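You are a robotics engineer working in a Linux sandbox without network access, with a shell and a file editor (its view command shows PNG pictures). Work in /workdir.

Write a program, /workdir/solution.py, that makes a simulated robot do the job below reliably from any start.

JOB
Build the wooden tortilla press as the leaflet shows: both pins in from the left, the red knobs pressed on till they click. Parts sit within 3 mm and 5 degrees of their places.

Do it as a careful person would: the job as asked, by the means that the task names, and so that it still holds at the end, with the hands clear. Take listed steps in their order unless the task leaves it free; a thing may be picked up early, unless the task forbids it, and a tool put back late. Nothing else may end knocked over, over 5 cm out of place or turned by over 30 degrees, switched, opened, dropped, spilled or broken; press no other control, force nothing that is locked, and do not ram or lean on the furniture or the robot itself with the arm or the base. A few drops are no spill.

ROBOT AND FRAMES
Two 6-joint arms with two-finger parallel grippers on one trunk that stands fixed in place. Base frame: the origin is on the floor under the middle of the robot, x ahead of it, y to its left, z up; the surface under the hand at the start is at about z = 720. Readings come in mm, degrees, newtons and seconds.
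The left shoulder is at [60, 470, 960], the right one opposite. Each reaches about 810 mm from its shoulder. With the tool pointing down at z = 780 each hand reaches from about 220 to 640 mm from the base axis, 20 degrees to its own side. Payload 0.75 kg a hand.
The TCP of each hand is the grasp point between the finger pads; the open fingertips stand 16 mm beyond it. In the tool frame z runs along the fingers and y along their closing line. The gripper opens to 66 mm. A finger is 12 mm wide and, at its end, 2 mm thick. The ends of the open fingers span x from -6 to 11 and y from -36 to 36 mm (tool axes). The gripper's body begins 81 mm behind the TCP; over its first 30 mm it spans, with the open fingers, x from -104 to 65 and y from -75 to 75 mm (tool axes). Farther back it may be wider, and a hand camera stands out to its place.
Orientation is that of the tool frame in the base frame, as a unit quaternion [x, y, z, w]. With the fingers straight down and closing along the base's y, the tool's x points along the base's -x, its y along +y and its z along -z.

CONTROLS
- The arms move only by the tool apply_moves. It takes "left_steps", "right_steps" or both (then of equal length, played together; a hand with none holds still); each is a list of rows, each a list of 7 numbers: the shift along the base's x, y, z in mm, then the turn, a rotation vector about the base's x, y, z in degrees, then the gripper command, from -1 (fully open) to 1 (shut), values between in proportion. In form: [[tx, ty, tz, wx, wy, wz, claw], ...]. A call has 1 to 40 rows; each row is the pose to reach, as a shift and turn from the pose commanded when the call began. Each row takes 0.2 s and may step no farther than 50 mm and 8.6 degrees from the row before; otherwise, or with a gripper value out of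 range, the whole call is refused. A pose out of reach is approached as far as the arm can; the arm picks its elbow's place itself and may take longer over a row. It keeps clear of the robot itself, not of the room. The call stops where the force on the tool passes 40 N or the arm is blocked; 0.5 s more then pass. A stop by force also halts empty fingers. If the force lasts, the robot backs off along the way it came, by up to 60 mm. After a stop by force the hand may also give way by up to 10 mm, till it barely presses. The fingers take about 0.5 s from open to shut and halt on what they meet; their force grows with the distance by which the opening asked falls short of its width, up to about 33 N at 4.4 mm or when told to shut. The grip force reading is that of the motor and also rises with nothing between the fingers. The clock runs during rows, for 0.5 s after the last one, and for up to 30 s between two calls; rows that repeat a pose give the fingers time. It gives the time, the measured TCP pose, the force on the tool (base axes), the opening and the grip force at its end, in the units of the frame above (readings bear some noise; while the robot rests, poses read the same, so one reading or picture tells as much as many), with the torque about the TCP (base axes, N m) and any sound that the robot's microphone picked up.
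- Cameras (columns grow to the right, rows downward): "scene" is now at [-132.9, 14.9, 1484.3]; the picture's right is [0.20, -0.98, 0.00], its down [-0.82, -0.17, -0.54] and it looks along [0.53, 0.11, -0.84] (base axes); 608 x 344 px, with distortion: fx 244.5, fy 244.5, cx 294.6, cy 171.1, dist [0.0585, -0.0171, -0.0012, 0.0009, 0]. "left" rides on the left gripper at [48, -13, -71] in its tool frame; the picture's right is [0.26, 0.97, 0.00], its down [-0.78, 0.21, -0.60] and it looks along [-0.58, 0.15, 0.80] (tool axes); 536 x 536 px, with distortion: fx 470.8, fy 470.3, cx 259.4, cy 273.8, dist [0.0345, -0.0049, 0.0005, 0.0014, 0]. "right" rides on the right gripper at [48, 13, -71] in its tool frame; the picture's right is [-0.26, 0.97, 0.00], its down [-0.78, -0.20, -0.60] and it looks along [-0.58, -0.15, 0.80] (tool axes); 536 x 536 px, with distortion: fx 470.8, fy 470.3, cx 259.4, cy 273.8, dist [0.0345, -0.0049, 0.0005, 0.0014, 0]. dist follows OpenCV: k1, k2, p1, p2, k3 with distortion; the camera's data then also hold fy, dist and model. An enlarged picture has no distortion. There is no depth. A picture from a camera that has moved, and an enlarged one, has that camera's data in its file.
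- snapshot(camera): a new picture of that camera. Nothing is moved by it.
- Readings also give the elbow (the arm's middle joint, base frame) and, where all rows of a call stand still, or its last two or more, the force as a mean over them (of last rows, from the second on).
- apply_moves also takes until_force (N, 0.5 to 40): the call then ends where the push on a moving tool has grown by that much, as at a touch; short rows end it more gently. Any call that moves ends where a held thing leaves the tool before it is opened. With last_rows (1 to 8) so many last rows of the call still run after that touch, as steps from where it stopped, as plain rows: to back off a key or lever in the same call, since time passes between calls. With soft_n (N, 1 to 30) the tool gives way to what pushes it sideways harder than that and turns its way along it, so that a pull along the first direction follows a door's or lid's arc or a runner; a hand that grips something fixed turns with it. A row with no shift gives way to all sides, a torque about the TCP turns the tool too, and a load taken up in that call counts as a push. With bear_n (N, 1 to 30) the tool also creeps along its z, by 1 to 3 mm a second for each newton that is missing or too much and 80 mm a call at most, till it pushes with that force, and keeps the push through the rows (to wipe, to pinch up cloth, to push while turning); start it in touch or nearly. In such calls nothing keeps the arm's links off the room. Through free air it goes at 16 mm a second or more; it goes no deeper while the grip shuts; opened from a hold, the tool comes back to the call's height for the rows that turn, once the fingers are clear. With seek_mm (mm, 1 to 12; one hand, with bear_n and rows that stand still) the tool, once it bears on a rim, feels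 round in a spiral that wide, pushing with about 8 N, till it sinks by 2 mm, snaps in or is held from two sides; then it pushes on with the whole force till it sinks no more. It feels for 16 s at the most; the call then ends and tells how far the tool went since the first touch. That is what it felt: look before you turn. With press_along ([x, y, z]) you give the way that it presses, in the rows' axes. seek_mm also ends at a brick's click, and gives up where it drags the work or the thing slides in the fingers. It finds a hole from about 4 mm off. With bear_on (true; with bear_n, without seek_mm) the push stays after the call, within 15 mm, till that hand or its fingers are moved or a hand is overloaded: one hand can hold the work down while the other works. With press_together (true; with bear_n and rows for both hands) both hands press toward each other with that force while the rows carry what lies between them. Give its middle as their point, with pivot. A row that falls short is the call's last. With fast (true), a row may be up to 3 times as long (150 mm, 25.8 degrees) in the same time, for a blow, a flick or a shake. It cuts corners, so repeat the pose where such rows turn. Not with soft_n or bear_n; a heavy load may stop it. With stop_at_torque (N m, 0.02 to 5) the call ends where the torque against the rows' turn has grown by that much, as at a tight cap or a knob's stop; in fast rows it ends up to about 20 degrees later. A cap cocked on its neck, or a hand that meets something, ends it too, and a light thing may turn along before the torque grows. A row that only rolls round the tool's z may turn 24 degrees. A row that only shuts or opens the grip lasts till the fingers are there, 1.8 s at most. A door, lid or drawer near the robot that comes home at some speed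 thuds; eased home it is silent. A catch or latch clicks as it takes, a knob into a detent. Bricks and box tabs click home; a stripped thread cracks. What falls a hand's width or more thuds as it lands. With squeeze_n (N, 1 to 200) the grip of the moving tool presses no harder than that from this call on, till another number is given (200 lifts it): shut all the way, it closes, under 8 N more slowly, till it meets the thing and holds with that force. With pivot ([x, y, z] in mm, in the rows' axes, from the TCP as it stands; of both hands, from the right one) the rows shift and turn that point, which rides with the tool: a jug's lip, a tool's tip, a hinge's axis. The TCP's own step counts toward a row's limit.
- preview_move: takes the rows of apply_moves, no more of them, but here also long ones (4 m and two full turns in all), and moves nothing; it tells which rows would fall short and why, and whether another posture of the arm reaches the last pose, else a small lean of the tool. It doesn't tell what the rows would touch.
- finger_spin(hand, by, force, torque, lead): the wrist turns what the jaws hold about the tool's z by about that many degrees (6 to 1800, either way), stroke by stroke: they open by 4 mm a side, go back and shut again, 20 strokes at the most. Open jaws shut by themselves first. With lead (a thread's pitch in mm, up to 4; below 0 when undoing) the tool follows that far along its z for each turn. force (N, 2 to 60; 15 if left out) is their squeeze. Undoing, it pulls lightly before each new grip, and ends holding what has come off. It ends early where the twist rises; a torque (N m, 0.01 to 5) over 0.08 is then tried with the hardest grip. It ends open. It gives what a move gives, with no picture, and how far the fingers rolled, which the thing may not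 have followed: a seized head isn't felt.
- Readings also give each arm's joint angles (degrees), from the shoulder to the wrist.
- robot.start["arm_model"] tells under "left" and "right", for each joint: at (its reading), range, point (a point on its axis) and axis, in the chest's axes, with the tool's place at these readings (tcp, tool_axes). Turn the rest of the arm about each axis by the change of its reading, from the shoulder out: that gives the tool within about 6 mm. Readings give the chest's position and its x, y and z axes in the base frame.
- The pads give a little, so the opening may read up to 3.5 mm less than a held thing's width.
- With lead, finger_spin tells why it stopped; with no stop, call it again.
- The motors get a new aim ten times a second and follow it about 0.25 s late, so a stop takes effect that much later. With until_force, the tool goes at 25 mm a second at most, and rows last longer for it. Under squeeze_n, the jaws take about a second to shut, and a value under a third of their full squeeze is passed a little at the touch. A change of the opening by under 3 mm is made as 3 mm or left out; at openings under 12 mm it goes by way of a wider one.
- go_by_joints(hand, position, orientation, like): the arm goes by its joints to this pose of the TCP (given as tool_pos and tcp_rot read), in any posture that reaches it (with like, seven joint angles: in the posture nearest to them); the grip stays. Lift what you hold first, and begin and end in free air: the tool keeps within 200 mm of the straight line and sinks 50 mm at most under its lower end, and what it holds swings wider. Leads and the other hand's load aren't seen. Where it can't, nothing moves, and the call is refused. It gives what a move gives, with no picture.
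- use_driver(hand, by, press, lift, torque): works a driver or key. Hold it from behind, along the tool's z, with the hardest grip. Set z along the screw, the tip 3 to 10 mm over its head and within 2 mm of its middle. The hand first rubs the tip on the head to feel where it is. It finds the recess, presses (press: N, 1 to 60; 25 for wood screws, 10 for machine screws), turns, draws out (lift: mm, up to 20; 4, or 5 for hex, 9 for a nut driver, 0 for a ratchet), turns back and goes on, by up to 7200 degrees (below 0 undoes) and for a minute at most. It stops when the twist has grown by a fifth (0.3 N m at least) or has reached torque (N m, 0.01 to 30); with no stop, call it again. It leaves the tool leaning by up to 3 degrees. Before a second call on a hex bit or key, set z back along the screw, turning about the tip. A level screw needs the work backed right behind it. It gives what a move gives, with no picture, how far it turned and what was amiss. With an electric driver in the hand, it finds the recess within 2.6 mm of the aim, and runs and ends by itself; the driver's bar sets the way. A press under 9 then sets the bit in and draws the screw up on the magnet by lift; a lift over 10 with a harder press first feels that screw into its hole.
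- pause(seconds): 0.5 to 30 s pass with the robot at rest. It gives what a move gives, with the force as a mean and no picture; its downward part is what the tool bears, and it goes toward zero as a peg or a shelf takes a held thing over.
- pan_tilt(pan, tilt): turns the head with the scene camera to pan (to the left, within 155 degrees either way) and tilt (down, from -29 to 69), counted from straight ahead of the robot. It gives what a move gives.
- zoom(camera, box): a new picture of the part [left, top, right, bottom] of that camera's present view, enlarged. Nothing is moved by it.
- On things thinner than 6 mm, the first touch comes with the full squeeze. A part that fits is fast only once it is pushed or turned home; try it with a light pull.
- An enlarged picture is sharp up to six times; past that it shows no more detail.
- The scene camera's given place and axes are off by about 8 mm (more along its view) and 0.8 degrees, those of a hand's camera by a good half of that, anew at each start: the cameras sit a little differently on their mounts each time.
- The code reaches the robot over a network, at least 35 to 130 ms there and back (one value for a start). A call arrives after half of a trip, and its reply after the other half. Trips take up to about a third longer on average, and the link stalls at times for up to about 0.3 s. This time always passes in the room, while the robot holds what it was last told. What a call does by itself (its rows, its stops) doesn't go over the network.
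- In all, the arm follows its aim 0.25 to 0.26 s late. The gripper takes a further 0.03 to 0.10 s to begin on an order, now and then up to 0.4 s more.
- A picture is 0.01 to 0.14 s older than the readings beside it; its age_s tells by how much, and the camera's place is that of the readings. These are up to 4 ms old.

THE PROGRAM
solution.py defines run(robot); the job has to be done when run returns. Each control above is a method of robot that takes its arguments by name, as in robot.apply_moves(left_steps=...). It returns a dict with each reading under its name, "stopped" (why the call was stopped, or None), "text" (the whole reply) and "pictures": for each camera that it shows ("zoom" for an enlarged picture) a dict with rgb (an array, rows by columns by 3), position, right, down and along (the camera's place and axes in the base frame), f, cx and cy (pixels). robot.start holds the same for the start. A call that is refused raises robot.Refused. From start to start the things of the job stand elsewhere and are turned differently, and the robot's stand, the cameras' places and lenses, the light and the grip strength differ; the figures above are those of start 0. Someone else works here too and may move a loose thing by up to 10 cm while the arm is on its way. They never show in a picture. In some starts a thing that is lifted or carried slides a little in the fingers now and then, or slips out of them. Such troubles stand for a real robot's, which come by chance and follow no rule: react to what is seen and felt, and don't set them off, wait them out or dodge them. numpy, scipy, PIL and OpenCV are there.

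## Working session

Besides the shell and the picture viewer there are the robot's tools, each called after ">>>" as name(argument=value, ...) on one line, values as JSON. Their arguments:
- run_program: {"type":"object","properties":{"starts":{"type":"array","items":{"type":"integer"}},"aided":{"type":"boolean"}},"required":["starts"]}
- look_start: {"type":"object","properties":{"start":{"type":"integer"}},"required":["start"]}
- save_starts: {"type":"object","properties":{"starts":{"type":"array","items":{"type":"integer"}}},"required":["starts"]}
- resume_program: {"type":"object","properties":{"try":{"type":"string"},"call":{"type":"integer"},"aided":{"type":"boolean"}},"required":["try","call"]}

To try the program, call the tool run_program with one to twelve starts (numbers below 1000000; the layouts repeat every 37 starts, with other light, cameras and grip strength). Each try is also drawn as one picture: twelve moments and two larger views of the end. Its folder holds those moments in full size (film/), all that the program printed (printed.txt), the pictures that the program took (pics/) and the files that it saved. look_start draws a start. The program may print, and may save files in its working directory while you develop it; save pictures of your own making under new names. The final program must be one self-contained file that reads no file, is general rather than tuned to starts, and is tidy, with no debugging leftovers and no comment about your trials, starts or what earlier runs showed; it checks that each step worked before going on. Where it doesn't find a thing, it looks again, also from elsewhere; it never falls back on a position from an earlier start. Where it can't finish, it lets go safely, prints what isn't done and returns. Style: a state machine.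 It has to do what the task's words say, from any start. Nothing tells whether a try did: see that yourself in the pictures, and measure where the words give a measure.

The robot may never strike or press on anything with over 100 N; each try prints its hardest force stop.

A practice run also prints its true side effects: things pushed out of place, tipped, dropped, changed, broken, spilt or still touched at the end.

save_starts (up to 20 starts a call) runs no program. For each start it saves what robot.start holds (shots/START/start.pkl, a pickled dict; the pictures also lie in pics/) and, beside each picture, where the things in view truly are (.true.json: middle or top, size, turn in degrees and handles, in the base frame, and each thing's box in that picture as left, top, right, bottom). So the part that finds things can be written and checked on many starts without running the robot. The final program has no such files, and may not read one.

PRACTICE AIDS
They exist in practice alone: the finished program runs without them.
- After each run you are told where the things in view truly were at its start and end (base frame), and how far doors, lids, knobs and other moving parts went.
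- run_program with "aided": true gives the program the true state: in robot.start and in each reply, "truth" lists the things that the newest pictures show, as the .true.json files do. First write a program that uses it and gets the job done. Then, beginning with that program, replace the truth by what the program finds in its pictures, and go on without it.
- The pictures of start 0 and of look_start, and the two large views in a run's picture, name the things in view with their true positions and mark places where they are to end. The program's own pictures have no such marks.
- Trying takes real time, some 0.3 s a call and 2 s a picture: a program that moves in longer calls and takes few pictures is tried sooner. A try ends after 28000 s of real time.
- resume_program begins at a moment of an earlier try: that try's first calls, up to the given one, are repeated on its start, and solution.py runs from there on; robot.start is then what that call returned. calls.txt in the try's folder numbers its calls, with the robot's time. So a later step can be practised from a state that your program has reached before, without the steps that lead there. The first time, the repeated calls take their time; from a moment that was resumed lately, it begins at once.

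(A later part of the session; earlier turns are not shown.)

```bash
cd /workdir; cat src/f_bench.py src/d_search.py
```

```text
# ------------------------------------------------------------------------------------------------ on the table

def turns_about(axis, count):
    return [pose(turn=axis * 360 * k / count) for k in range(count)]


# The rotations that leave a part looking the same, and the directions in a part that can point up when it rests.
SYMMETRIES = {"block": turns_about(Z, 2), "post": turns_about(Z, 2), "lever": turns_about(X, 2),
              "bar": [A @ B for A in turns_about(Z, 2) for B in turns_about(X, 2)],
              "pin": turns_about(Y, 24), "knob": turns_about(Y, 24), "lid": [pose()], "base": [pose()]}
UPWARD = {"block": [Z, X, Y, -Z], "post": [Z, X, Y, -Z], "lid": [Z], "lever": [Z, Y], "bar": [Z, Y], "base": [Z],
          "pin": [unit(Z + Y / 14), -Y], "knob": [Z, Y, -Y]}


def resting_poses(kind, up, step):
    """A part at rest on z = 0 with its middle over the origin, in all headings that look different."""
    shape, axis = SHAPES[kind], np.cross(up, Z)
    T = pose(turn=(unit(axis) if axis.any() else X) * np.arccos(up[2]) / DEGREE)
    T[:3, 3] = -np.r_[carry(T, shape.middle)[:2], carry(T, shape.skin)[:, 2].min()]
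    period = 360 / sum(np.allclose(carry(S, up), up) for S in SYMMETRIES[kind])
    headings = np.linspace(0, period, int(np.ceil(period / step)), endpoint=False)
    return [pose(turn=heading * Z) @ T for heading in headings]


def mismatch(kind, A, B):
    """The distance between the middles of a part at two poses, and the least angle between them."""
    middle = SHAPES[kind].middle
    angles = [np.arccos(np.clip((np.trace((inv(A) @ B @ S)[:3, :3]) - 1) / 2, -1, 1)) for S in SYMMETRIES[kind]]
    if kind in ("pin", "knob"):
        angles = [np.arccos(np.clip(A[:3, 1] @ B[:3, 1], -1, 1))]
    return length(carry(A, middle) - carry(B, middle)), min(angles) / DEGREE


def distinct(kind, poses, distance, angle, most=7):
    """The first few of the poses that differ from each other by a distance or by an angle."""
    kept = []
    for T in poses:
        if all(np.any(np.greater(mismatch(kind, T, other), (distance, angle))) for other in kept):
            kept.append(T)
        if len(kept) == most:
            break
    return kept


def resting_base(along, tipping=(-145, -112)):
    """The pose of the base, in the board's axes, when its middle is drawn out to `along`.

    It rides on the near brackets with its far edge on the board, then tips till its near edge is on the table.
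    """
    if along > -1.2:
        return pose((along, 0, BASE_THICKNESS))
    tilts = -(BRACKET_HEIGHT + BOARD_THICKNESS) / max(-11 - along, 100), BRACKET_HEIGHT / max(241 + along, 100)
    tilt = np.interp(along, tipping, tilts)
    return pose((along, 0, BRACKET_HEIGHT - (along + 126) * tilt), tilt / DEGREE * Y) @ pose(BASE_THICKNESS * Z)


TRACK = (-185, -150, -112, -90, -70, -55, -46, -39, -32, -25, -18, -11, -5, -1.5, -0.5, 0.5)  # the base's stops
ASKEW = np.array([-15.0, 4.0])  # how far its near and its far end are aside as it comes up to the far brackets


class Bench:
    """The board, the base and the loose parts, and the search for them."""

    def __init__(self, rig):
        self.belief = belief = rig.belief
        self.rig, self.room = rig, rig.room
        self.board = belief.add(Body("board", rig.room, pose((560, 0, TABLE_Z + BOARD_THICKNESS))),
                                spread((45, 45, 3), (0.2, 0.2, 2)))
        self.base = belief.add(Body("base", self.board, pose(BASE_THICKNESS * Z)),
                               spread((0.8, 0.8, 0.1), (0.05, 0.05, 0.4)))
        for kind in ("leaflet", "shirt"):
            belief.add(Body(kind, self.board))
        self.parts = [belief.add(Body(kind, self.board, pose(place)), spread(1, 1))
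                      for kind, places in STOCK.items() for place in places or [(0, 400, 0)]]
        for part in self.parts:
            part.known = False

    @property
    def things(self):
        return [body for body in (self.board, self.base, *self.parts) if body.known]

    @property
    def base_ends(self):
        """The middles of the base's near and far lower edge, in the board's axes."""
        return carry(self.base.local, [(-120, 0, -BASE_THICKNESS), (120, 0, -BASE_THICKNESS)])

    @property
    def along(self):
        return self.base_ends[:, 0].mean()

    @property
    def base_is_home(self):
        return self.along > -2.5 and self.base_ends[:, 2].max() < 2.5

    def base_corners(self):
        """The side to which the base is turned, and how far its leading and trailing corner are in the far brackets."""
        corners = carry(self.base.local, [(120, 85, -BASE_THICKNESS), (120, -85, -BASE_THICKNESS)])[:, 0] - BRACKET_END
        return 1 if corners[1] > corners[0] else -1, corners.max(), corners.min()

    def course(self):
        """The next stage of the base's way home: how far along the board, and how far aside its near and far end.

        The far brackets leave a millimetre of play. So the base comes up askew and one corner goes in with room to
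        spare. Then it swings straight, its far end bearing on that corner's bracket, while the other corner goes in.
        """
        (side, leading, trailing), ends = self.base_corners(), self.base_ends[:, 1]
        if leading > 1.5 and trailing < 3:
            near, far = side * ends
            swing = min(far - near, 7.5)
            return self.along + 3.5, side * (max(far - swing, -1.5) - np.array([far - near - swing, 0]))
        stop = next(stop for stop in TRACK if stop >= min(self.along + 2.5, 0))
        most = 0.45 * max(stop - self.along, 1)
        return stop, ends + (side * ASKEW * (trailing < 3) - ends).clip(-most, most)

    def hitch(self, slack):
        """The end of the base (0 near, 1 far) that has to go sideways before it can slide on, and to where; or None."""
        side, leading, trailing = self.base_corners()
        near, far = side * self.base_ends[:, 1]
        if trailing >= 3 and far < 5:
            room = np.interp(self.along, (-25, -5, -1.5, 0), (14, 2.2, 1.3, 0.3))
            return (0, 0.0) if abs(near) > slack + room else None
        if leading > 1.5:
            return (1, -1.5 * side) if far > (2 if trailing > -2.5 else 9) + slack else None
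        if leading > -42 and abs(far - ASKEW[1]) > np.interp(leading, (-42, -6), (13, 3.8)) + slack / 2:
            return 1, ASKEW[1] * side
        caught = abs(0.8 * near + 0.2 * far) < 1.5  # It has sunk between the near brackets and can only turn there.
        return (0, ASKEW[0] * side) if leading > -6 and far - near < 10 - slack and not caught else None

    def fit(self, views):
        """Fits all that is known, and open fingers, to the views. Gives the share of each body's edges found."""
        fingers = [finger for arm in self.rig.arms if arm.gap > 15 for finger in arm.fingers]
        return self.rig.look(views, self.things + fingers)

    def floors(self, spots):
        """The points over these spots on which a thing could rest: level ones, and those on the press with its tilt."""
        origins, depth = np.c_[spots, np.full(len(spots), TABLE_Z + 200)], np.full(len(spots), 205.0)
        tilted = np.zeros(len(spots), bool)
        for body in self.things:
            if body.root is self.room:
                back = inv(body.pose)
                reach = SHAPES[body.kind].cast(carry(back, origins), -back[:3, 2])
                tilted, depth = np.where(reach < depth, body.rides_on(self.base), tilted), np.minimum(depth, reach)
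        points = origins - np.outer(depth, Z)
        return (points[~tilted], pose()), (points[tilted], pose(turn=turn_of(self.base.pose)))

    def guesses(self, kind, search, centre, radius):
        """Poses in which a part could rest near a point, the most likely first."""
        step, found = 1.6 * search.coarse, []
        inner = list(PATCHES[kind].values())[0].mean(axis=0)
        floors = self.floors(grid(centre[:2] - radius, centre[:2] + radius, step))
        for (spots, tilt), up in itertools.product(floors, UPWARD[kind]):
            poses = [tilt @ T for T in resting_poses(kind, up, step / SHAPES[kind].size / DEGREE) if len(spots)]
            for T in poses:
                if T is poses[0] or length(inner - SHAPES[kind].middle) > 12:
                    shifts = spots[search.tinted(kind, spots + carry(T, inner))]
                if len(shifts):
                    merit = search.rate(kind, T, shifts)[0]
                    found += [(merit[i], shifted(T, shifts[i])) for i in np.argsort(-merit)[:4]]
        return [T for merit, T in sorted(found, key=lambda guess: -guess[0]) if merit > 0.05]

    def overlaps(self, body, T):
        shape = SHAPES[body.kind]
        core = carry(T, (shape.skin + shape.middle) / 2)
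        others = [other for other in self.things if other not in (self.board, body)]
        return any(SHAPES[other.kind].gap(carry(inv(other.pose), core)) < 0 for other in others)

    def merit(self, body, views, shares, sight=0.1):
        """How well the views bear out a body's pose, for each view's worth of it in them, counting at least `sight`."""
        merit, seen = Search(self.belief, views, [body], 1.2).weigh(body, shares.get(body, 0))
        return merit / max(seen, sight)

    def choose(self, body, views, guesses, parent, least):
        """Tries guesses (pose, deviations, their frame), and keeps the best one if its merit is at least `least`."""
        belief, judge = self.belief, Search(self.belief, views, [body], 1.2)
        saved, best = belief.save(), (0.0, None)
        for T, deviations, frame in guesses:
            belief.put(body, parent, T, deviations, frame)
            counts = np.array(list(belief.fit(views, [body]).values())).reshape(-1, 2)
            merit, seen = judge.weigh(body, counts[:, 0] @ counts[:, 1] / max(counts[:, 0].sum(), 1))
            better = merit > max(best[0], least * seen) and seen > 0.3
            if better and not (parent is self.board and self.overlaps(body, body.pose)):
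                best = (merit, belief.save())
            belief.restore(saved)
        belief.restore(best[1] or saved)
        for view in views:
            view.pose = view.camera.pose
        return best[1] is not None

    def find_again(self, part, views):
        """Searches the views for a part that is not quite where it was."""
        before, part.known = part.pose, False
        return (self.choose(part, views, [(before, spread(3, 3), pose(part.middle))], part.parent, 0.55)
                or self.find_in_stock(part, views) or self.find(part, views, part.middle, 125))

    def find_in_stock(self, part, views):
        places = [self.board.pose @ pose(place) for place in STOCK[part.kind]]
        guesses = [(T, spread((0.8, 0.8, 0.3), (0.6, 0.6, 1.5)), T) for T in places if not self.overlaps(part, T)]
        return self.choose(part, views, guesses, self.board, 0.38)

    def find(self, part, views, centre, radius):
        """Searches the views for a part that is not known at present, and tells whether it was found."""
        shape, least = SHAPES[part.kind], 0.68 if part.kind in ("block", "post", "bar", "lid") else 0.58
        coarse, tilt = max(3.0, shape.size / 14), 4 if part.kind == "bar" else 1.5
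        poses = self.guesses(part.kind, Search(self.belief, views, (), coarse), centre, radius)
        poses = distinct(part.kind, (T for T in poses if not self.overlaps(part, T)), 3 * coarse, 25)
        flat = spread((coarse, coarse, 0.6 * tilt), (tilt, tilt, 6))
        leaning = spread((2 * coarse, 2 * coarse, 8), (12, 12, 9))
        rounds = [[(T, deviations, pose(carry(T, shape.middle))) for T in poses[:count]]
                  for deviations, count in ((flat, 7), (leaning, 3))]
        return any(self.choose(part, views, guesses, self.board, least) for guesses in rounds)

    def base_guesses(self, views):
        """Poses for the base along the whole track on which it is drawn out, the most likely first."""
        search = Search(self.belief, views, [body for body in self.things if body.rides_on(self.base)], 5.0)
        asides, guesses = grid((0, -84, 0), (0, 84, 0), 6), []
        track = [*(resting_base(along, (-110, -109)) for along in range(-240, -110, 6)),
                 *(resting_base(along, (-146, -145)) for along in range(-144, 1, 6))]
        for rest, yaw in itertools.product(track, range(-12, 13, 3)):
            T = self.board.pose @ rest @ pose(turn=yaw * Z)
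            merit = search.rate("base", T, asides)[0]
            guesses.append((merit.max(), shifted(T, asides[merit.argmax()])))
        return [T for _, T in sorted(guesses, key=lambda guess: -guess[0])]

    def fit_base(self, views, guesses, least):
        """Fits the base from guesses (pose, deviations). Gives the shares of the best fit, if that is good enough."""
        saved, best = self.belief.save(), (least, None, None)
        for T, deviations in guesses:
            self.belief.put(self.base, self.board, T, deviations)
            shares = self.fit(views)
            if shares.get(self.base, 0) > best[0]:
                best = (shares[self.base] + 0.03, shares, self.belief.save())
            self.belief.restore(saved)
        self.belief.restore(best[2] or saved)
        return best[1]

    def find_base(self, views):
        """Searches the views for the base, first near where it was. Gives the shares of the fit."""
        near = [(self.base.pose, scale * spread((1, 1.3, 0.3), (0.4, 0.3, 0.5))) for scale in (0.5, 3, 8)]
        wide = spread((4, 4, 2), (1, 2.5, 2))
        shares = (self.fit_base(views, near, 0.6)
                  or self.fit_base(views, [(T, wide) for T in self.base_guesses(views)[:4]], 0.72))
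        if not shares:
            raise Trouble("the base is not to be seen")
        return shares

    def find_in_hand(self, arm, views, shares):
        """Searches the views for a part that may have slid or swung in the fingers. Tells whether it is seen."""
        part, pads, found = arm.held, arm.pose @ pose(FINGERTIP - 6 * Z), []
        search, slides = Search(self.belief, views, [part], 2.5), grid((-32, 0, -20), (32, 0, 32), 4) @ pads[:3, :3].T
        for swing in range(-90, 91, 6):
            T = pads @ pose(turn=swing * Y) @ inv(pads) @ part.pose
            merit = search.rate(part.kind, T, slides)[0]
            found += [(merit[i], shifted(T, slides[i])) for i in np.argsort(-merit)[:3]]
        poses = [T for _, T in sorted(found, key=lambda guess: -guess[0])]
        pinched = [T for T in poses if SHAPES[part.kind].gap((inv(T) @ pads)[None, :3, 3]) < 8]
        deviations = spread((2.5, 0.4, 2.5), (0.8, 3.5, 0.8))
        guesses = [(T, deviations, pads) for T in [part.pose, *distinct(part.kind, pinched, 7, 10)[:3]]]
        present = self.merit(part, views, shares)
        return (self.choose(part, views, guesses, arm.tool, max(0.3, present + 0.08))
                or present > 0.3 or shares.get(part, 0) > 0.5)

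# ------------------------------------------------------------------------------------------------ searching for a thing

def grid(low, high, step):
    lines = [np.linspace(a, b, int(round((b - a) / step)) + 1) for a, b in zip(low, high)]
    return np.stack(np.meshgrid(*lines, indexing="ij"), axis=-1).reshape(-1, len(low))


PATCHES = {
    "block": {"brown": grid((-12, -7, 4), (12, 7, 40), 12)},
    "post": {"brown": grid((-12, -11, 4), (12, 11, 76), 18)},
    "bar": {"maroon": grid((-47, -11, 0), (47, 11, 0), 11)},
    "lid": {"pale": grid((-88, -76, 12), (58, 76, 12), 36)},
    "lever": {"pale": grid((-108, -6, 0), (40, 6, 0), 12), "green": grid((56, -6, 0), (108, 6, 0), 12)},
    "base": {"pale": grid((-110, -75, -4), (110, 75, -4), 40), "red": grid((-120, -52, -13.6), (-120, 52, -13.6), 13)},
    "pin": {"dark": grid((-5, 3, -5), (5, 11, 5), 5)},
    "knob": {"red": grid((-5, -15, -5), (5, -4, 5), 5)},
    "finger": {"black": grid((-1, 3, -20), (7, 3, 10), 5)}}


class Search:
    """Rates guesses at a body's pose by the edges and colours in some views; what others hide counts for nothing."""

    CELL = 4

    def __init__(self, belief, views, without, coarse):
        self.views, self.coarse = views, coarse
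        self.depths = {view: self.depth_map(belief, view, without) for view in views}

    def depth_map(self, belief, view, without):
        columns, rows = (np.arange(self.CELL / 2, size + self.CELL, self.CELL) for size in view.size)
        pixels = np.stack(np.meshgrid(columns, rows), axis=-1)
        rays = unit(np.c_[(pixels.reshape(-1, 2) - view.centre) / view.focus, np.ones(len(rows) * len(columns))])
        depth = np.full(len(rays), np.inf)
        for body in belief.solids(without):
            if body.kind != "board":
                camera = inv(body.pose) @ view.pose
                depth = np.minimum(depth, SHAPES[body.kind].cast(camera[:3, 3], rays @ camera[:3, :3].T))
        return cv2.erode(depth.reshape(len(rows), len(columns)).astype(np.float32), np.ones((2, 2)))

    def shows(self, view, points):
        pixels = view.project(points)
        column, row = np.moveaxis((pixels.clip(0, view.size - 1) / self.CELL).astype(int), -1, 0)
        return pixels, view.inside(pixels) & (length(points - view.pose[:3, 3]) < self.depths[view][row, column] + 8)

    def tinted(self, kind, points):
        """Which points could lie inside a thing of this kind, by their colour in the views that show them."""
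        support, doubt = np.zeros(len(points)), np.zeros(len(points))
        for view in self.views:
            pixels, shown = self.shows(view, points)
            match = np.max([view.colours(pixels + aside, colour)
                            for colour in PATCHES[kind] for aside in grid((-4, -4), (4, 4), 4)], axis=0)
            support, doubt = support + shown * match, doubt + shown * (1 - match)
        return (support > 0.5) & (doubt < 0.5 * support)

    def rate(self, kind, T, shifts):
        """For the pose T moved by each shift: the evidence for it, and how many views' worth of it is in sight."""
        shape, merit, seen = SHAPES[kind], np.zeros(len(shifts)), np.zeros(len(shifts))
        cells = np.floor((shifts - shifts.min(axis=0)) / 60)
        for cell in np.unique(cells, axis=0):
            group = np.flatnonzero((cells == cell).all(axis=1))
            middle = shifts[group].mean(axis=0)
            here, aside = shifted(T, middle), (shifts[group] - middle)[:, None]
            for view in self.views:
                eye = carry(inv(here), view.pose[:3, 3])
                points, chosen = shape.contour(eye)
                chosen = np.flatnonzero(chosen)
                chosen = chosen[::max(1, len(chosen) // 90)]
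                chosen = chosen[~shape.hides(eye, points[chosen])]
                if not len(chosen):
                    continue
                points = carry(here, points[chosen])
                normals = view.normals(points, shape.tangents[chosen] @ here[:3, :3].T)
                pixels, shown = self.shows(view, points + aside)
                outline = view.outlines(pixels, normals, 1.5 / (self.coarse * view.scale(points.mean(axis=0))))
                merit[group] += np.mean(shown * (outline - 0.25), axis=1)
                seen[group] += shown.mean(axis=1)
                for colour, patch in PATCHES[kind].items():
                    pixels, shown = self.shows(view, carry(here, patch) + aside)
                    merit[group] += np.mean(shown * (view.colours(pixels, colour) - 0.7), axis=1) / len(PATCHES[kind])
        return merit, seen

    def weigh(self, body, share):
        """The same for a fitted body, with the share of its edges that the fit has found."""
        merit, seen = (value[0] for value in self.rate(body.kind, body.pose, np.zeros((1, 3))))
        return merit + (share - 0.6) * seen, seen
```

```bash
cd /workdir; cat src/g_grasps.py; cat dev/sol.py dev/ed.py; cat src/z_dev.py dev/x4.py
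```

```text
# ------------------------------------------------------------------------------------------------ planning grasps

# Where a part can be pinched: the closing axis, the width, the point between the pads, and how poor a hold that is.
GRIPS = {"block": [(X, 32, (0, 0, 28), 0), (Y, 22, (0, 0, 28), 0.5), (Z, 58, (0, 0, 15), 3),
                   (X, 32, (0, 0, 8), 6), (Y, 22, (0, 0, 8), 6)],
         "post": [(X, 32, (0, 0, 52), 0), (Y, 30, (0, 0, 48), 0.3)],
         "lid": [(Y, 40, (-11, 0, 29), 0)],
         "bar": [(Y, 32, (0, 0, 0), 0), (Y, 32, (22, 0, 0), 1.5), (Y, 32, (42, 0, 0), 6), (Z, 14, (0, 0, 0), 1)],
         "lever": [(Y, 24, (0, 0, 0), 0), (Z, 24, (0, 0, 0), 1)],
         "pin": [(X, 22, (0, 8, 0), 0), (X, 10, (0, -25, 0), 2)],
         "knob": [(X, 22, (0, -10, 0), 0), (Y, 19, (0, -9.5, 0), 2)]}
# A loose part may be met a little askew, so that the jaws turn it as they shut: the tool's turns about the vertical and
# about its own x, and their cost.
SKEWS = [(0, 0, 0), *((sign * yaw, sign * tilt, cost)
                      for yaw, tilt, cost in ((15, 0, 2.5), (30, 0, 6), (0, 10, 4)) for sign in (1, -1))]
# The tool's angles round the closing axis, and their cost. Those in between serve at the edge of the reach.
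ANGLES = [*((angle, 0) for angle in range(0, 360, 15)),
          *((angle + more, 3) for angle in range(45, 360, 90) for more in (-6, 6))]
LIFTS = [40 * Z, 18 * Z]
# The tool's rotations for a push with the fingertips, and for one with the flat of a finger, upright, from either side.
POKES = [pointing(heading, lean, roll)
         for heading in range(0, 360, 15) for lean in (10, 14, 18, 24, 32, 45, 58) for roll in range(0, 360, 15)]
FLATS = {side: [turned(-lean * Y, -23 * side * X) @ pointing(0, 0, roll)
                for lean in range(0, 50, 5) for roll in (0, 180)] for side in SIDES.values()}


class Grasp:
    """The tool's pose in a part's axes, the width between the pads, and how poor a hold it is."""

    def __init__(self, T, width, cost=0.0, family=None):
        self.pose, self.width, self.cost, self.family = T, width, cost, family


@functools.cache
def grasps(kind):
    found, seen = [], set()
    for (across, width, point, cost), sign, (angle, extra) in itertools.product(GRIPS[kind], (1, -1), ANGLES):
        T, along = pose(point), carry(pose(turn=angle * across), np.roll(across, 1))
        T[:3, :3] = np.c_[np.cross(sign * across, along), sign * across, along]
        family = min(tuple((S @ T).round(2).ravel()) for S in SYMMETRIES[kind])
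        if family not in seen:
            seen.add(family)
            found += [Grasp(T @ pose(depth * Z - FINGERTIP), width, cost + extra + (11 - depth) / 5, family)
                      for depth in (11, 8, 5.5, 3.5, 1.5)]
    return found


def standoff(kind, T):
    """How far the tool, at the pose T in a part's axes, has to draw back for the fingers to be well clear of it."""
    points = carry(inv(T), SHAPES[kind].skin)
    return max(35.0, FINGERTIP[2] + 12 - points[np.abs(points[:, 0] - FINGERTIP[0]) < 20, 2].min(initial=0))


class Stance(NamedTuple):
    """An arm at a part: the part's pose, the tool's pose, and how wide the jaws can open there."""
    cost: float
    arm: Arm
    grasp: Grasp
    part: np.ndarray
    tool: np.ndarray
    opening: float

    @property
    def price(self):
        return self.cost + self.grasp.cost


class Planner:
    """Finds grasps that suit a part both where it lies and where it has to go."""

    def __init__(self, rig, bench, part):
        self.bench, self.part, self.kind = bench, part, part.kind
        self.clutter = rig.clutter([part, *(arm.tool for arm in rig.arms)])
        self.itself = Cluster([(part.kind, np.eye(4))])

    @staticmethod
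    def effort(arm, T, offsets):
        lean = np.arccos(np.clip(-T[2, 2], -1, 1)) / DEGREE
        if lean > 72 or (strain := arm.strain(T)) == np.inf:
            return np.inf
        return (strain + arm.strain(shifted(T, offsets[0]))) / 2 + (lean / 50) ** 2

    def stance(self, arm, grasp, T, offsets, skews=SKEWS[:1], least=1.8):
        """The best way to have the part at the pose T, or at one that looks the same, and carry it by the offsets."""
        options, best = [], None
        for S, (yaw, tilt, penalty) in itertools.product(SYMMETRIES[self.kind], skews):
            askew = grasp.pose @ pose(10 * Z, yaw * (T @ S @ grasp.pose)[2, :3] + tilt * X) @ pose(-10 * Z)
            options.append((penalty + self.effort(arm, T @ S @ askew, offsets), T @ S, askew))
        for cost, part, askew in sorted(options, key=lambda option: option[0])[:8]:
            tool, back = part @ askew, standoff(self.kind, askew)
            if cost >= (best.cost if best else np.inf) or arm.strain(tool @ pose(-back * Z)) == np.inf:
                continue
            for play in (14, 8) if np.allclose(askew, grasp.pose) else (30, 20):
                opening = min(grasp.width + play, WIDE_OPEN)
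                opened, shut = empty_hand(arm.name, opening), empty_hand(arm.name, grasp.width)
                checks = [(self.clutter, opened, tool), (self.itself, opened, askew),
                          *((self.clutter, opened, tool @ pose(-share * back * Z)) for share in (0.4, 1)),
                          *((self.clutter, shut, shifted(tool, offset)) for offset in (0 * Z, *offsets))]
                room = 30.0
                for cluster, hand, where in checks:
                    room = min(room, cluster.clearance(hand, where)) if room >= least else room
                total = cost + 0.6 * max(6 - room, 0) + 2 * max(2 - room, 0)
                if room >= least and total < (best.cost if best else np.inf):
                    best = Stance(total, arm, grasp, part, tool, opening)
        return best

    def stances(self, arms, T, offsets, skews=SKEWS[:1], least=1.8):
        found = (self.stance(arm, grasp, T, offsets, skews, least) for arm in arms for grasp in grasps(self.kind))
        return {(stance.arm, stance.grasp): stance for stance in found if stance}

    @staticmethod
    def blindness(stance, nose, way):
        """How badly the hand's camera sees the part's nose go in."""
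        camera = stance.tool @ stance.arm.camera.local
        sight = unit(carry(stance.part, nose) - camera[:3, 3])
        return 2 * max(abs(sight @ way) - 0.6, 0) + 4 * (sight @ camera[:3, 2] < 0.87)

    def direct(self, picks, places, nose, way):
        """The cost and the stance at the pick of the best grasp that serves at both ends."""
        options = [(pick.price + places[key].cost + self.blindness(places[key], nose, way), pick)
                   for key, pick in picks.items() if key in places]
        return min(options, key=lambda option: option[0], default=(np.inf, None))

    def rests(self):
        """Poses in which the part could wait for another grasp, in its old place or on the table, and their cost."""
        board, rolls = self.bench.board, self.kind in ("pin", "knob")
        for T in (board.pose @ pose(place) for place in STOCK[self.kind] if self.kind not in ("block", "post")):
            if not self.bench.overlaps(self.part, T):
                yield T, 0.0
        for (x, y), up in itertools.product(((350, 190), (350, -190), (340, 330), (340, -330)), UPWARD[self.kind]):
            for T in resting_poses(self.kind, up, 30):
                penalty = carry(T, SHAPES[self.kind].middle)[2] / 20 + (4 if rolls and up[2] else 0)
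                T = shifted(T, (x, y + board.at[1], board.at[2] - BOARD_THICKNESS))
                if self.clutter.clearance(self.itself, shifted(T, 12 * Z)) > 10:
                    yield T, penalty

    def staged(self, picks, places):
        """The best way by a rest on the table: its cost, the stance at the pick and the stance at the rest."""
        def families(stances):
            found = {}
            for stance in sorted(stances, key=lambda stance: stance.price):
                found.setdefault((stance.arm, stance.grasp.family), []).append(stance)
            return list(found.values())[:24]

        def legs(groups, T):
            variants = [T @ S for S in SYMMETRIES[self.kind][::max(1, len(SYMMETRIES[self.kind]) // 8)]]
            efforts = [min(self.effort(group[0].arm, V @ group[0].grasp.pose, LIFTS) for V in variants)
                       for group in groups]
            return sorted(((group[0].price + effort, group) for group, effort in zip(groups, efforts)),
                          key=lambda leg: leg[0])

        def checked(options, T):
            for stance in (stance for cost, group in options[:8] if cost < np.inf for stance in group):
                if rest := self.stance(stance.arm, stance.grasp, T, LIFTS):
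                    return stance.price + rest.cost, stance, rest
            return np.inf, None, None

        picks, places, best = families(picks), families(places), (np.inf, None, None)
        options = []
        for T, penalty in self.rests():
            if picks and (first := legs(picks, T))[0][0] < np.inf:
                second = legs(places, T)
                options.append((penalty + first[0][0] + (second[0][0] if places else 0), penalty, T, first, second))
        for least, penalty, T, first, second in sorted(options, key=lambda option: option[0]):
            if least >= best[0]:
                break
            cost, pick, rest = checked(first, T)
            cost += penalty + (checked(second, T)[0] if places else 0)
            best = min(best, (cost, pick, rest), key=lambda option: option[0])
        return best


def touching(rig, arm, body, point, way, ahead, keep_off, rotations):
    """A tool pose in which shut fingers touch a body near a point, ready to push along `way` and go on by `ahead`."""
    hand, target = empty_hand(arm.name, 0), Cluster([(body.kind, body.pose)])
    tools, options, best = [arm.tool for arm in rig.arms], [], (np.inf, None)
    clutter, fixed = rig.clutter(tools, keep_off, body), rig.clutter([*tools, body])
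    for rotation in rotations:
        T = shifted(rotation, point - carry(rotation, FINGERTIP))
        if (square := rotation[:3, 2] @ way) > -0.13 and (strain := arm.strain(T)) < np.inf:
            options.append(((strain + arm.strain(shifted(T, ahead))) / 2 + 4 * (1 - square), T))
    for cost, T in sorted(options, key=lambda option: option[0]):
        if cost >= best[0]:
            break
        back = 0.0
        while back < 15 and (gap := target.clearance(hand, shifted(T, -back * way))) < -0.2:
            back -= gap
        T = shifted(T, -back * way)
        onward = [fixed.clearance(hand, shifted(T, ahead * k / 5)) for k in range(1, 6) if ahead.any()]
        room = min([clutter.clearance(hand, T), *onward])
        if back < 15 and room > 0.5 and clutter.clearance(hand, shifted(T, -6 * way)) > -1:
            best = min(best, (cost + back / 4 + 0.6 * max(8 - room, 0), T), key=lambda option: option[0])
    if best[1] is None:
        raise Trouble(f"the {arm.name} fingers cannot get at the {body.kind}")
    return best[1]
"loads the sections of the solution as one module"
import glob,sys,json,cv2,pickle,os,time
_src=''.join(open(f).read() for f in sorted(glob.glob('/workdir/src/[a-y]_*.py')))
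if '\nclass Job' not in _src: _src+='\nclass Job: pass\n'
_dev=open('/workdir/src/z_dev.py').read();_src+=_dev[:_dev.index('_call = Rig.call')]+_dev[_dev.index('def _overlay'):_dev.index('def _montage')]
open('/tmp/_sol.py','w').write(_src)
exec(compile(_src,'/tmp/_sol.py','exec'),globals())
np.set_printoptions(precision=2,suppress=True,linewidth=170)
overlay=_overlay
def load_pic(f):
    j=json.load(open(f[:-4]+'.json'));im=cv2.imread(f)[:,:,::-1].copy()
    if 'dist' in j: im=cv2.undistort(im,np.array([[j['f'],0,j['cx']],[0,j.get('fy',j['f']),j['cy']],[0,0,1]]),np.array(j['dist'],float),None,np.array([[j['f'],0,j['cx']],[0,j['f'],j['cy']],[0,0,1]]))
    j['rgb']=im;return j
def save(f,ims,cols=None):
    if not isinstance(ims,list): ims=[ims]
    cols=cols or len(ims);h=max(i.shape[0] for i in ims);w=max(i.shape[1] for i in ims)
    M=np.zeros((h*((len(ims)+cols-1)//cols),w*cols,3),np.uint8)
    for k,i in enumerate(ims): M[k//cols*h:k//cols*h+i.shape[0],k%cols*w:k%cols*w+i.shape[1]]=i
    cv2.imwrite(f,M[:,:,::-1])
def dots(im,uv,c=(0,0,255)):
    for u in uv: cv2.circle(im,(int(round(u[0]*16)),int(round(u[1]*16))),12,c,-1,cv2.LINE_AA,4)
def rundir(n): return glob.glob('/workdir/runs/%03d_%s'%(int(str(n).split('_')[0]),'start'+str(n).split('_')[1] if '_' in str(n) else '*'))[0]
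def heavy(n): return '/tmp/heavy/'+os.path.basename(rundir(n))
def dumps(n,tag): return sorted(glob.glob(rundir(n)+'/st/*%s.pkl'%tag)+glob.glob(heavy(n)+'/st/*%s.pkl'%tag),key=os.path.basename)
def state(n,tag): return pickle.load(open(dumps(n,tag)[0],'rb'))
def log(n): return [json.loads(l) for l in open(rundir(n)+'/log.jsonl')]
SHAPES['heap']=SHAPES['shirt']
def sub(f,a,b):
    f='/workdir/src/'+f;s=open(f).read(); assert s.count(a)==1,(f,a,s.count(a)); open(f,'w').write(s.replace(a,b))
def cut(f,a,b,new):
    f='/workdir/src/'+f;s=open(f).read(); assert s.count(a)==1,(f,a,s.count(a)); i=s.index(a); j=s.index(b,i) if b else len(s); open(f,'w').write(s[:i]+new+s[j:])

# ---- development harness (not part of the final program)
import json as _json, pickle as _pickle, sys as _sys, types as _types, time as _time, os as _os
np.set_printoptions(precision=1, suppress=True, linewidth=170)
_DEV = dict(n=0, looks=0, log=None, t=0.0, job=None, truth=None, cpu=_time.process_time())

def _say(*a):
    if _DEV.get('out') is None: _DEV['out'] = open('dev.txt', 'w')
    print('%4d %5.0f' % (_DEV['n'], _DEV['t']), *a, file=_DEV['out'], flush=True)

def _register():
    m = _types.ModuleType('sol'); m.__dict__.update(globals()); _sys.modules['sol'] = m
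    for k, v in list(globals().items()):
        if isinstance(v, type) and v.__module__ in (globals().get('__name__'), 'builtins') and k[0].isupper(): v.__module__ = 'sol'

Rig.__getstate__ = lambda s: {k: v for k, v in s.__dict__.items() if k != 'robot'}
View.__getstate__ = lambda s: {k: v for k, v in s.__dict__.items() if k not in ('maps', 'tone', 'rgb')} | {'png': cv2.imencode('.jpg', s.rgb, [cv2.IMWRITE_JPEG_QUALITY, 97, cv2.IMWRITE_JPEG_SAMPLING_FACTOR, cv2.IMWRITE_JPEG_SAMPLING_FACTOR_444])[1]}
def _setview(s, d):
    s.__dict__.update(d); s.rgb = cv2.imdecode(d['png'], 1); s.maps = {}
    s.tone = cv2.GaussianBlur(np.sqrt(s.rgb.astype(np.float32) / 255 + 0.02), (0, 0), 0.7)
View.__setstate__ = _setview
def _dump(name, what):
    _os.makedirs('st', exist_ok=True)
    with open('st/%s.pkl' % name, 'wb') as f: _pickle.dump(what, f)

_call = Rig.call
def _logged_call(s, name, **k):
    before = {a.name: a.q.tolist() for a in s.arms}
    r = _call(s, name, **k)
    _DEV['n'] += 1; _DEV['t'] = r.get('t', _DEV['t'])
    if r.get('truth'): _DEV['truth'] = r['truth']
    if _DEV['log'] is None: _DEV['log'] = open('log.jsonl', 'w')
    d = {a: b for a, b in r.items() if a not in ('pictures', 'text', 'arm_model', 'truth')}
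    d.update(n=_DEV['n'], name=name, args=k if name != 'apply_moves' else {a: (len(b) if a.endswith('steps') else b) for a, b in k.items()}, before=before,
             arms={a.name: dict(q=a.q, cmd=getattr(a, 'command', None), sense=a.sense, lead=a.lead, aim=a.aim, true=a.pose, held=a.held.kind if a.held else None) for a in s.arms})
    _DEV['log'].write(_json.dumps(d, default=lambda x: x.tolist()) + '\n'); _DEV['log'].flush()
    if r['stopped']: _say('STOP', r['stopped'][:150])
    for line in r['text'].split('\n'):
        if any(w in line.lower() for w in ('sound', 'heard', 'click', 'thud')): _say('SOUND', line[:150])
    return r
Rig.call = _logged_call

def _overlay(b, v, bodies):
    im = v.rgb.copy()
    for body, ch in b.visible(v, bodies).items():
        for u in b.samples(v, body, ch)[1]:
            cv2.circle(im, (int(round(u[0] * 16)), int(round(u[1] * 16))), 11, (0, 255, 255) if body.kind in ('finger', 'knob', 'bar', 'block', 'post') else (0, 0, 255), -1, cv2.LINE_AA, 4)
    return im

def _montage(name, ims):
    _os.makedirs('ov', exist_ok=True)
    h = max(i.shape[0] for i in ims)
    cv2.imwrite('ov/%s.jpg' % name, np.hstack([np.pad(i, ((0, h - i.shape[0]), (0, 0), (0, 0))) for i in ims])[:, :, ::-1], [cv2.IMWRITE_JPEG_QUALITY, 92])

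_look = Rig.look
def _logged_look(s, views, bodies, *a, **k):
    _DEV['looks'] += 1; tag = '%04d_%03d' % (_DEV['n'], _DEV['looks'])
    _dump('look' + tag, (_DEV['job'], views, bodies, a, k, _DEV['truth']))
    before = {arm: arm.pose for arm in s.arms}; t = _time.process_time()
    r = _look(s, views, bodies, *a, **k)
    _say('look', tag, ' '.join('%s %.2f' % (b.kind, x) for b, x in r.items()), '|', ' '.join('%s %.1f/%.1f' % (arm.name[0], *apart(T, arm.pose)) for arm, T in before.items()), 'cpu %.1f' % (_time.process_time() - t))
    _montage(tag, [_overlay(s.belief, v, [b for b in bodies if b.known]) for v in views])
    return r
Rig.look = _logged_look

# ---- dev wrapper
_CFG = dict(stop=None, resume=None)
def _rel(job, body):
    T = inv(job.base.pose) @ body.pose
    return '%s %s' % (T[:3, 3], turn_of(T))
def _wrap(cls, name, after=None):
    f = getattr(cls, name)
    def g(s, *a, **k):
        n0 = _DEV['n']
        try: r = f(s, *a, **k)
        except Trouble as e:
            _say('  !', name, e); raise
        if after: after(s, r, n0, *a, **k)
        return r
    setattr(cls, name, g)
def _sd(job, body, other, point): return np.sqrt(np.diag(job.belief.doubt(body, other, point)))
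def _after_watch(s, r, n0, moved):
    arm = s.arm; part = arm.held; nose = carry(part.pose, MATINGS[part.kind].nose)
    _say('  watch', r, 'nose', carry(inv(s.seat(s.step)), nose) - MATINGS[part.kind].nose, 'ang %.1f' % s.misfit(s.step, part)[2], 'sd', _sd(s, part, s.base, nose), 'F', arm.force, 'gap', arm.gap)
_wrap(Job, 'watch', _after_watch)
_wrap(Job, 'look_at_base', lambda s, r, n0, *a: _say('  base', s.base.local[:3, 3], turn_of(s.base.local), 'ends', s.bench.base_ends.round(1).tolist()))
_wrap(Job, 'plan', lambda s, r, n0, parts: _say('  plan', r[0].kind, r[0].middle, r[1].arm.name, 'cost %.1f+%.1f' % (r[1].cost, r[1].grasp.cost), 'z', r[1].tool[:3, 2].round(2).tolist(), 'open', r[1].opening, 'tip', carry(r[1].grasp.pose, FINGERTIP)))
_wrap(Job, 'release', lambda s, r, n0, st, part, parent: _say('  released', _rel(s, part)))
_wrap(Rig, 'settle', lambda s, r, n0, arm, T, nose=FINGERTIP, *a, **k: _say('  settle', arm.name[0], _DEV['n'] - n0, 'calls miss', carry(T, nose) - carry(arm.pose, nose), 'ang %.1f' % apart(T, arm.pose)[1], 'F', arm.force))
_wrap(Rig, 'press', lambda s, r, n0, goals, *a, **k: _say('  press', _DEV['n'] - n0, 'calls', *('%s miss %s F %s' % (arm.name[0], carry(T, nose) - carry(arm.pose, nose), arm.force) for arm, (T, nose, _) in goals.items())))
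_wrap(Rig, 'grip', lambda s, r, n0, arm, opening: _say('  grip', arm.name[0], opening, '->', arm.gap))
_wrap(Rig, 'travel', lambda s, r, n0, arm, T: _say('  travel', arm.name[0], carry(arm.pose, FINGERTIP), 'miss %.1f %.1f' % apart(T, arm.pose), 'q', arm.q.round(0)))
class _Stop(BaseException): pass
_NAMES = dict(block='hinge block', post='lever post', lid='press lid', bar='pressure bar', lever='press lever', pin='steel pin', knob='red knob', base='press base')
def _truth(s, every):
    things = _DEV['truth']['things'] if isinstance(_DEV['truth'], dict) else _DEV['truth']
    out = []
    for part in [s.base, *list(s.placed.values())[0 if every else -2:]]:
        same = [np.array(t.get('centre', (0, 0, 0))) - part.middle for t in things if t['name'] == _NAMES[part.kind]]
        if same and min(map(length, same)) < 25: out.append('%s %s' % (part.kind, min(same, key=length)))
    _say('  truth-belief', *out)
def _state(name):
    f = getattr(Job, name)
    def g(s):
        _say('=====', name, s.step.name, s.attempts.get((s.state, s.step)), 'cpu %.0f' % _time.process_time())
        if name in ('next_step', 'true_up', 'report'):
            for step, part in list(s.placed.items())[-1 if name == 'next_step' else 0:]:
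                _say('  placed', step.name, _rel(s, part), 'misfit', np.array(s.misfit(step, part)))
        if name in ('next_step', 'return_base', 'report') and _DEV['truth']: _truth(s, name != 'next_step')
        _dump('state%04d_%s' % (_DEV['n'], name), s)
        if _CFG['stop'] and _CFG['stop'](s, name): raise _Stop
        try: return f(s)
        except Trouble as e:
            _say('  TROUBLE', e); raise
        except Exception:
            import traceback; _say('  TROUBLE crash', traceback.format_exc()); raise
    setattr(Job, name, g)
for _n in 'survey draw_base next_step take_stock pick set_aside mate push_home let_go return_base true_up report'.split(): _state(_n)
def run(robot):
    _register()
    if _CFG['resume']:
        job = _pickle.load(open(_CFG['resume'], 'rb')); job.rig.robot = robot
        new = {s.name: s for s in STEPS}; job.step = new[job.step.name]; job.attempts = collections.Counter()
        job.placed = {new[s.name]: p for s, p in job.placed.items()}; job.clicked = {new[s.name] for s in job.clicked}
        _DEV['n'] = int(_os.path.basename(_CFG['resume'])[5:9])
        if _CFG.get('fix'): _CFG['fix'](job)
    else: job = Job(robot)
    _DEV['job'] = job
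    try: job.run()
    except _Stop: _say('stopped by request')
    except Exception:
        import traceback; _say(traceback.format_exc()); raise
```

```bash
cd /workdir; grep -n "not where\|KeyError\|Step(" runs/040_start113/dev.txt | head -12 | cut -c1-200; grep -n "not where" runs/040_start93/dev.txt | cut -c1-200; ls runs | tail -30
```

```text
734: 858  1368   ! look_at_base the bar is not where it was put
735: 858  1368   TROUBLE the bar is not where it was put
764:KeyError: Step(name='pressure bar', kind='bar', place=(-9.3, 0, 45.2), guides=(Step(name='lid', kind='lid', place=(15.8, 0, 0), guides=(Step(name='right hinge block', kind='block', place=(100, -31
794:KeyError: Step(name='pressure bar', kind='bar', place=(-9.3, 0, 45.2), guides=(Step(name='lid', kind='lid', place=(15.8, 0, 0), guides=(Step(name='right hinge block', kind='block', place=(100, -31
824:KeyError: Step(name='pressure bar', kind='bar', place=(-9.3, 0, 45.2), guides=(Step(name='lid', kind='lid', place=(15.8, 0, 0), guides=(Step(name='right hinge block', kind='block', place=(100, -31
854:KeyError: Step(name='pressure bar', kind='bar', place=(-9.3, 0, 45.2), guides=(Step(name='lid', kind='lid', place=(15.8, 0, 0), guides=(Step(name='right hinge block', kind='block', place=(100, -31
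884:KeyError: Step(name='pressure bar', kind='bar', place=(-9.3, 0, 45.2), guides=(Step(name='lid', kind='lid', place=(15.8, 0, 0), guides=(Step(name='right hinge block', kind='block', place=(100, -31
914:KeyError: Step(name='pressure bar', kind='bar', place=(-9.3, 0, 45.2), guides=(Step(name='lid', kind='lid', place=(15.8, 0, 0), guides=(Step(name='right hinge block', kind='block', place=(100, -31
944:KeyError: Step(name='pressure bar', kind='bar', place=(-9.3, 0, 45.2), guides=(Step(name='lid', kind='lid', place=(15.8, 0, 0), guides=(Step(name='right hinge block', kind='block', place=(100, -31
974:KeyError: Step(name='pressure bar', kind='bar', place=(-9.3, 0, 45.2), guides=(Step(name='lid', kind='lid', place=(15.8, 0, 0), guides=(Step(name='right hinge block', kind='block', place=(100, -31
1004:KeyError: Step(name='pressure bar', kind='bar', place=(-9.3, 0, 45.2), guides=(Step(name='lid', kind='lid', place=(15.8, 0, 0), guides=(Step(name='right hinge block', kind='block', place=(100, -3
1034:KeyError: Step(name='pressure bar', kind='bar', place=(-9.3, 0, 45.2), guides=(Step(name='lid', kind='lid', place=(15.8, 0, 0), guides=(Step(name='right hinge block', kind='block', place=(100, -3
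201: 213   334   ! look_at_base the block is not where it was put
202: 213   334   ! watch the block is not where it was put
203: 213   334   TROUBLE the block is not where it was put
035_start27
035_start28
035_start29
036_start20
037_start57
037_start62
037_start74
037_start75
037_start77
037_start82
037_start84
037_start85
037_start87
037_start88
037_start91
037_start92
038_start85
039_start84
040_start113
040_start30
040_start31
040_start32
040_start33
040_start34
040_start35
040_start36
040_start80
040_start83
040_start89
040_start93
```

```bash
cd /workdir; sed -n 715,760p runs/040_start113/dev.txt | sed 's/  */ /g' | cut -c1-210; echo ......; sed -n 190,215p runs/040_start93/dev.txt | sed 's/  */ /g' | cut -c1-210
```

```text
 855 1368 look 0855_180 board 0.89 base 0.87 lid 0.92 lever 0.66 knob 0.91 knob 0.89 post 0.83 post 0.99 block 0.86 block 0.94 bar 0.99 pin 0.76 pin 0.76 | l 0.0/0.0 r 0.0/0.0 cpu 0.5
 855 1368 base [ 0.8 -0.5 28.3] [ 0. -0.1 -0.1] ends [[-119.2, -0.3, 0.1], [120.8, -0.7, 0.5]]
 855 1368 ===== true_up lever knob 1 cpu 360
 855 1368 placed right hinge block [100.3 -31.8 0.2] [-0.1 -1.2 0.7] misfit [0.2 0.7 1.4]
 855 1368 placed left hinge block [99.9 31.1 0.3] [-0.6 -1.3 0.3] misfit [0.3 0.6 1.5]
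 855 1368 placed right lever post [-100. -28. 0.6] [-0.2 -0.3 -0.2] misfit [0.6 0.5 0.4]
 855 1368 placed left lever post [-100.2 27.7 0.9] [ 1.4 -0.3 0.1] misfit [0.9 0.6 1.5]
 855 1368 placed lid [13.9 -0.4 0.1] [-0. -0.1 0.2] misfit [-0.2 1.4 0.2]
 855 1368 placed hinge pin [98.8 44.3 27.7] [-0.1 -0. 0.1] misfit [1.8 0.5 0.1]
 855 1368 placed hinge knob [ 99. -43.1 27.1] [0.8 0. 3. ] misfit [0.2 0.8 3.1]
 855 1368 placed pressure bar [-10.1 -1. 46. ] [-2.9 0.5 0.2] misfit [0.7 1.3 3. ]
 855 1368 placed lever [ 0.1 -0. 64.1] [-0.2 0.2 0.5] misfit [-0.8 0.4 0.5]
 855 1368 placed lever pin [-100.6 43.7 64.5] [-0.3 -0. 0.2] misfit [1.2 0.4 0.4]
 855 1368 placed lever knob [-100.2 -43.2 64.3] [-0.5 -0. 0.4] misfit [-0.3 0.7 0.6]
 856 1368 look 0856_181 board 0.92 | l 0.0/0.0 r 0.0/0.0 cpu 0.2
 857 1368 look 0857_182 board 0.89 base 0.88 lid 0.96 lever 0.66 knob 0.91 knob 0.86 post 0.83 post 0.98 block 0.92 block 0.95 bar 0.98 pin 0.75 pin 0.79 | l 0.0/0.0 r 0.0/0.0 cpu 0.4
 857 1368 base [ 0.8 -0.5 28.3] [ 0. -0.1 -0.1] ends [[-119.2, -0.4, 0.1], [120.8, -0.7, 0.5]]
 858 1368 look 0858_183 board 0.87 base 0.85 lid 0.93 lever 0.70 knob 0.88 knob 0.93 post 0.78 post 0.98 block 0.93 block 0.96 bar 0.53 pin 0.80 pin 0.75 | l 0.0/0.0 r 0.0/0.0 cpu 0.6
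 858 1368 look 0858_184 board 0.88 base 0.87 lid 0.93 lever 0.67 knob 0.90 knob 0.92 post 0.98 post 0.98 block 0.92 block 0.96 bar 0.54 pin 0.79 pin 0.77 | l 0.0/0.0 r 0.0/0.0 cpu 0.3
 858 1368 ! look_at_base the bar is not where it was put
 858 1368 TROUBLE the bar is not where it was put
 858 1368 ===== true_up lever knob 2 cpu 362
 858 1368 placed right hinge block [ 99.9 -32.2 -0. ] [-0.3 -0.3 0.6] misfit [-0. 0.8 0.7]
 858 1368 placed left hinge block [99.8 30.8 -0. ] [-0.6 -0.2 -0. ] misfit [-0. 0.9 0.6]
 858 1368 placed right lever post [-99.7 -27.8 0. ] [-0.1 -0.1 -0. ] misfit [0. 0.5 0.1]
 858 1368 placed left lever post [-99.6 27.3 0. ] [-0.3 -0.2 0.3] misfit [0. 0.5 0.5]
 858 1368 placed lid [14.5 -0.6 -0. ] [-0.1 -0.2 0.1] misfit [-0. 1.1 0.2]
 858 1368 placed hinge pin [99.3 43.7 27.6] [ 0. 0. -0.] misfit [1.2 0.6 0. ]
 858 1368 placed hinge knob [ 99.2 -43.7 27.5] [-0. -0. 0.2] misfit [0.2 0.1 0.2]
 858 1368 placed lever [ 1.5 -0.4 64.2] [-0.1 -0. 0.1] misfit [-0. 0.7 0.2]
 858 1368 placed lever pin [-99.9 44.2 63.8] [-0.1 -0. 0.1] misfit [1.7 0.4 0.2]
 858 1368 placed lever knob [-99.7 -43.2 64.1] [-0.2 0. 0.4] misfit [0.2 0. 0.5]
 859 1368 look 0859_185 board 0.93 | l 0.0/0.0 r 0.0/0.0 cpu 0.2
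 860 1368 look 0860_186 board 0.90 base 0.89 lid 0.91 lever 0.67 knob 0.91 knob 0.90 post 0.99 post 0.99 block 0.91 block 0.94 pin 0.77 pin 0.83 | l 0.0/0.0 r 0.0/0.0 cpu 0.3
 860 1368 base [ 0.8 -0.4 28.1] [ 0.1 -0.1 0.1] ends [[-119.2, -0.5, -0.1], [120.8, -0.2, 0.2]]
 861 1368 look 0861_187 board 0.91 base 0.90 lid 0.93 lever 0.73 knob 0.89 knob 0.94 post 0.93 post 0.97 block 0.93 block 0.97 pin 0.79 pin 0.84 | l 0.0/0.0 r 0.0/0.0 cpu 0.5
 861 1368 base [ 0.8 -0.4 28. ] [ 0.1 -0.1 0. ] ends [[-119.2, -0.4, -0.2], [120.8, -0.3, 0.2]]
 862 1368 look 0862_188 board 0.89 base 0.88 lid 0.93 lever 0.65 knob 0.89 knob 0.95 post 0.93 post 0.97 block 0.90 block 0.99 pin 0.80 pin 0.76 | l 0.0/0.0 r 0.0/0.0 cpu 0.4
 862 1368 base [ 0.9 -0.4 27.9] [ 0. -0.1 0. ] ends [[-119.0, -0.4, -0.3], [121.0, -0.3, 0.2]]
 862 1368 TROUBLE crash Traceback (most recent call last):
 File "solution.py", line 2831, in g
 try: return f(s)
 ~^^^
 File "solution.py", line 2661, in true_up
 if abs(offset(step)) < most + 0.25 * self.attempts[step] or self.attempts[step] > 4:
 ~~~~~~^^^^^^
......
 197 318 watch True nose [ 9.8 -2.4 91.2] ang 0.9 sd [0.3 0.3 0.3 0.2 0.2 0.1] F [1. 2.2 2.3] gap 39.8
 199 322 settle r 2 calls miss [0.4 0.8 0.8] ang 0.3 F [ -6.4 -18.1 -1. ]
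 202 322 look 0202_037 board 0.85 base 0.80 lid 0.94 lever 0.73 knob 1.00 block 0.41 block 0.89 pin 0.72 pin 0.85 finger 0.83 finger 0.92 finger 0.88 finger 0.70 | l 0.4/0.1 r 0.7/0.3 cpu 0.7
 202 322 look 0202_038 board 0.86 base 0.85 lid 0.94 lever 0.73 knob 1.00 block 0.62 block 0.89 pin 0.72 pin 0.85 finger 0.83 finger 0.92 finger 0.88 finger 0.72 | l 0.0/0.0 r 0.0/0.0 cpu 0.5
 202 322 base [-165.1 0.4 32.4] [-0. -6.8 0.2] ends [[-281.0, -0.0, -9.5], [-42.7, 0.7, 18.8]]
 202 322 watch True nose [-0.1 -1.1 48.1] ang 0.7 sd [0.3 0.3 0.3 0.2 0.2 0.2] F [ -6.4 -18.1 -1. ] gap 39.8
 207 330 settle r 5 calls miss [-0. -0.7 -0.5] ang 0.5 F [10.7 23.7 -7.8]
 208 331 press 1 calls r miss [ 1.1 -0.1 1.2] F [-4. -7.7 0.9]
 209 332 press 1 calls r miss [1.5 1.4 3. ] F [ -8.2 -18.5 -1.6]
 210 334 press 1 calls r miss [1.1 0.8 3. ] F [ -8.7 -15.7 0.3]
 213 334 look 0213_039 board 0.87 base 0.86 lid 0.93 lever 0.75 knob 1.00 block 0.55 block 0.91 pin 0.74 pin 0.90 finger 0.88 finger 0.81 finger 0.83 finger 0.70 | l 0.1/0.0 r 0.4/0.0 cpu 0.8
 213 334 ! look_at_base the block is not where it was put
 213 334 ! watch the block is not where it was put
 213 334 TROUBLE the block is not where it was put
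 214 338 ===== take_stock lid 1 cpu 89
 215 342 travel l [326.8 472.7 973.8] miss 2.7 0.4 q [ -1. -15. 120. 1. 75. -1.]
 216 348 travel r [ 329.4 -470.5 984.4] miss 10.6 1.9 q [ 1. -16. 119. -4. 76. 2.]
 217 348 look 0217_040 board 0.93 | l 0.0/0.0 r 0.0/0.0 cpu 0.2
 218 348 look 0218_041 board 0.89 base 0.93 lever 0.90 knob 0.89 knob 0.88 post 0.95 post 0.97 block 0.93 pin 0.61 pin 0.86 | l 0.0/0.0 r 0.0/0.0 cpu 0.3
 218 348 base [-165.3 -0.1 32.6] [ 0. -6.7 0. ] ends [[-281.2, -0.1, -9.2], [-42.8, -0.1, 18.8]]
 218 348 ===== next_step lid 1 cpu 89
 218 348 placed left lever post [-99.9 27.3 0.3] [-0.3 -0. 0.3] misfit [0.3 0.3 0.4]
 218 348 ===== pick right hinge block 2 cpu 89
 219 348 look 0219_042 board 0.86 base 0.89 lever 0.89 knob 0.89 knob 0.84 post 0.95 post 1.00 block 0.88 pin 0.61 pin 0.79 | l 0.0/0.0 r 0.0/0.0 cpu 0.2
 219 348 base [-165.3 0. 32.5] [ 0. -6.5 0. ] ends [[-281.3, -0.0, -8.9], [-42.9, 0.1, 18.4]]
 219 348 plan block [461.4 -18. 797.1] left cost 0.7+0.0 z [0.12, -0.5, -0.86] open 46 tip [ 0. -5.5 18.5]
```

```bash
cd /workdir; cat /tmp/m.py; ls /tmp/heavy/040_start113/ov | sed -n '/085[0-9]/p'; ls /tmp/heavy/040_start93/ov | grep '^021'
```

```text
import cv2,numpy as np,sys
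run=sys.argv[1]
ims=[cv2.imread(f'/tmp/heavy/{run}/ov/{t}.jpg') for t in sys.argv[2:]]
w=max(i.shape[1] for i in ims)
cv2.imwrite('/tmp/m.png',np.vstack([np.pad(i,((0,0),(0,w-i.shape[1]),(0,0))) for i in ims]))
0854_179.jpg
0855_180.jpg
0856_181.jpg
0857_182.jpg
0858_183.jpg
0858_184.jpg
0859_185.jpg
0213_039.jpg
0217_040.jpg
0218_041.jpg
0219_042.jpg
```

```bash
cd /workdir; python3 /tmp/m.py 040_start113 0857_182 0858_184; python3 - <<'E'
import cv2,numpy as np
a=cv2.imread('/tmp/m.png'); b=cv2.imread('/tmp/heavy/040_start93/ov/0213_039.jpg')
print(a.shape,b.shape)
w=max(a.shape[1],b.shape[1])
a2=np.hstack([a[:a.shape[0]//2],a[a.shape[0]//2:]])
w=max(a2.shape[1],b.shape[1])
cv2.imwrite('/tmp/m.png',np.vstack([np.pad(i,((0,0),(0,w-i.shape[1]),(0,0))) for i in (a2,b)]))
E
```

```text
(692, 608, 3) (536, 1680, 3)
```

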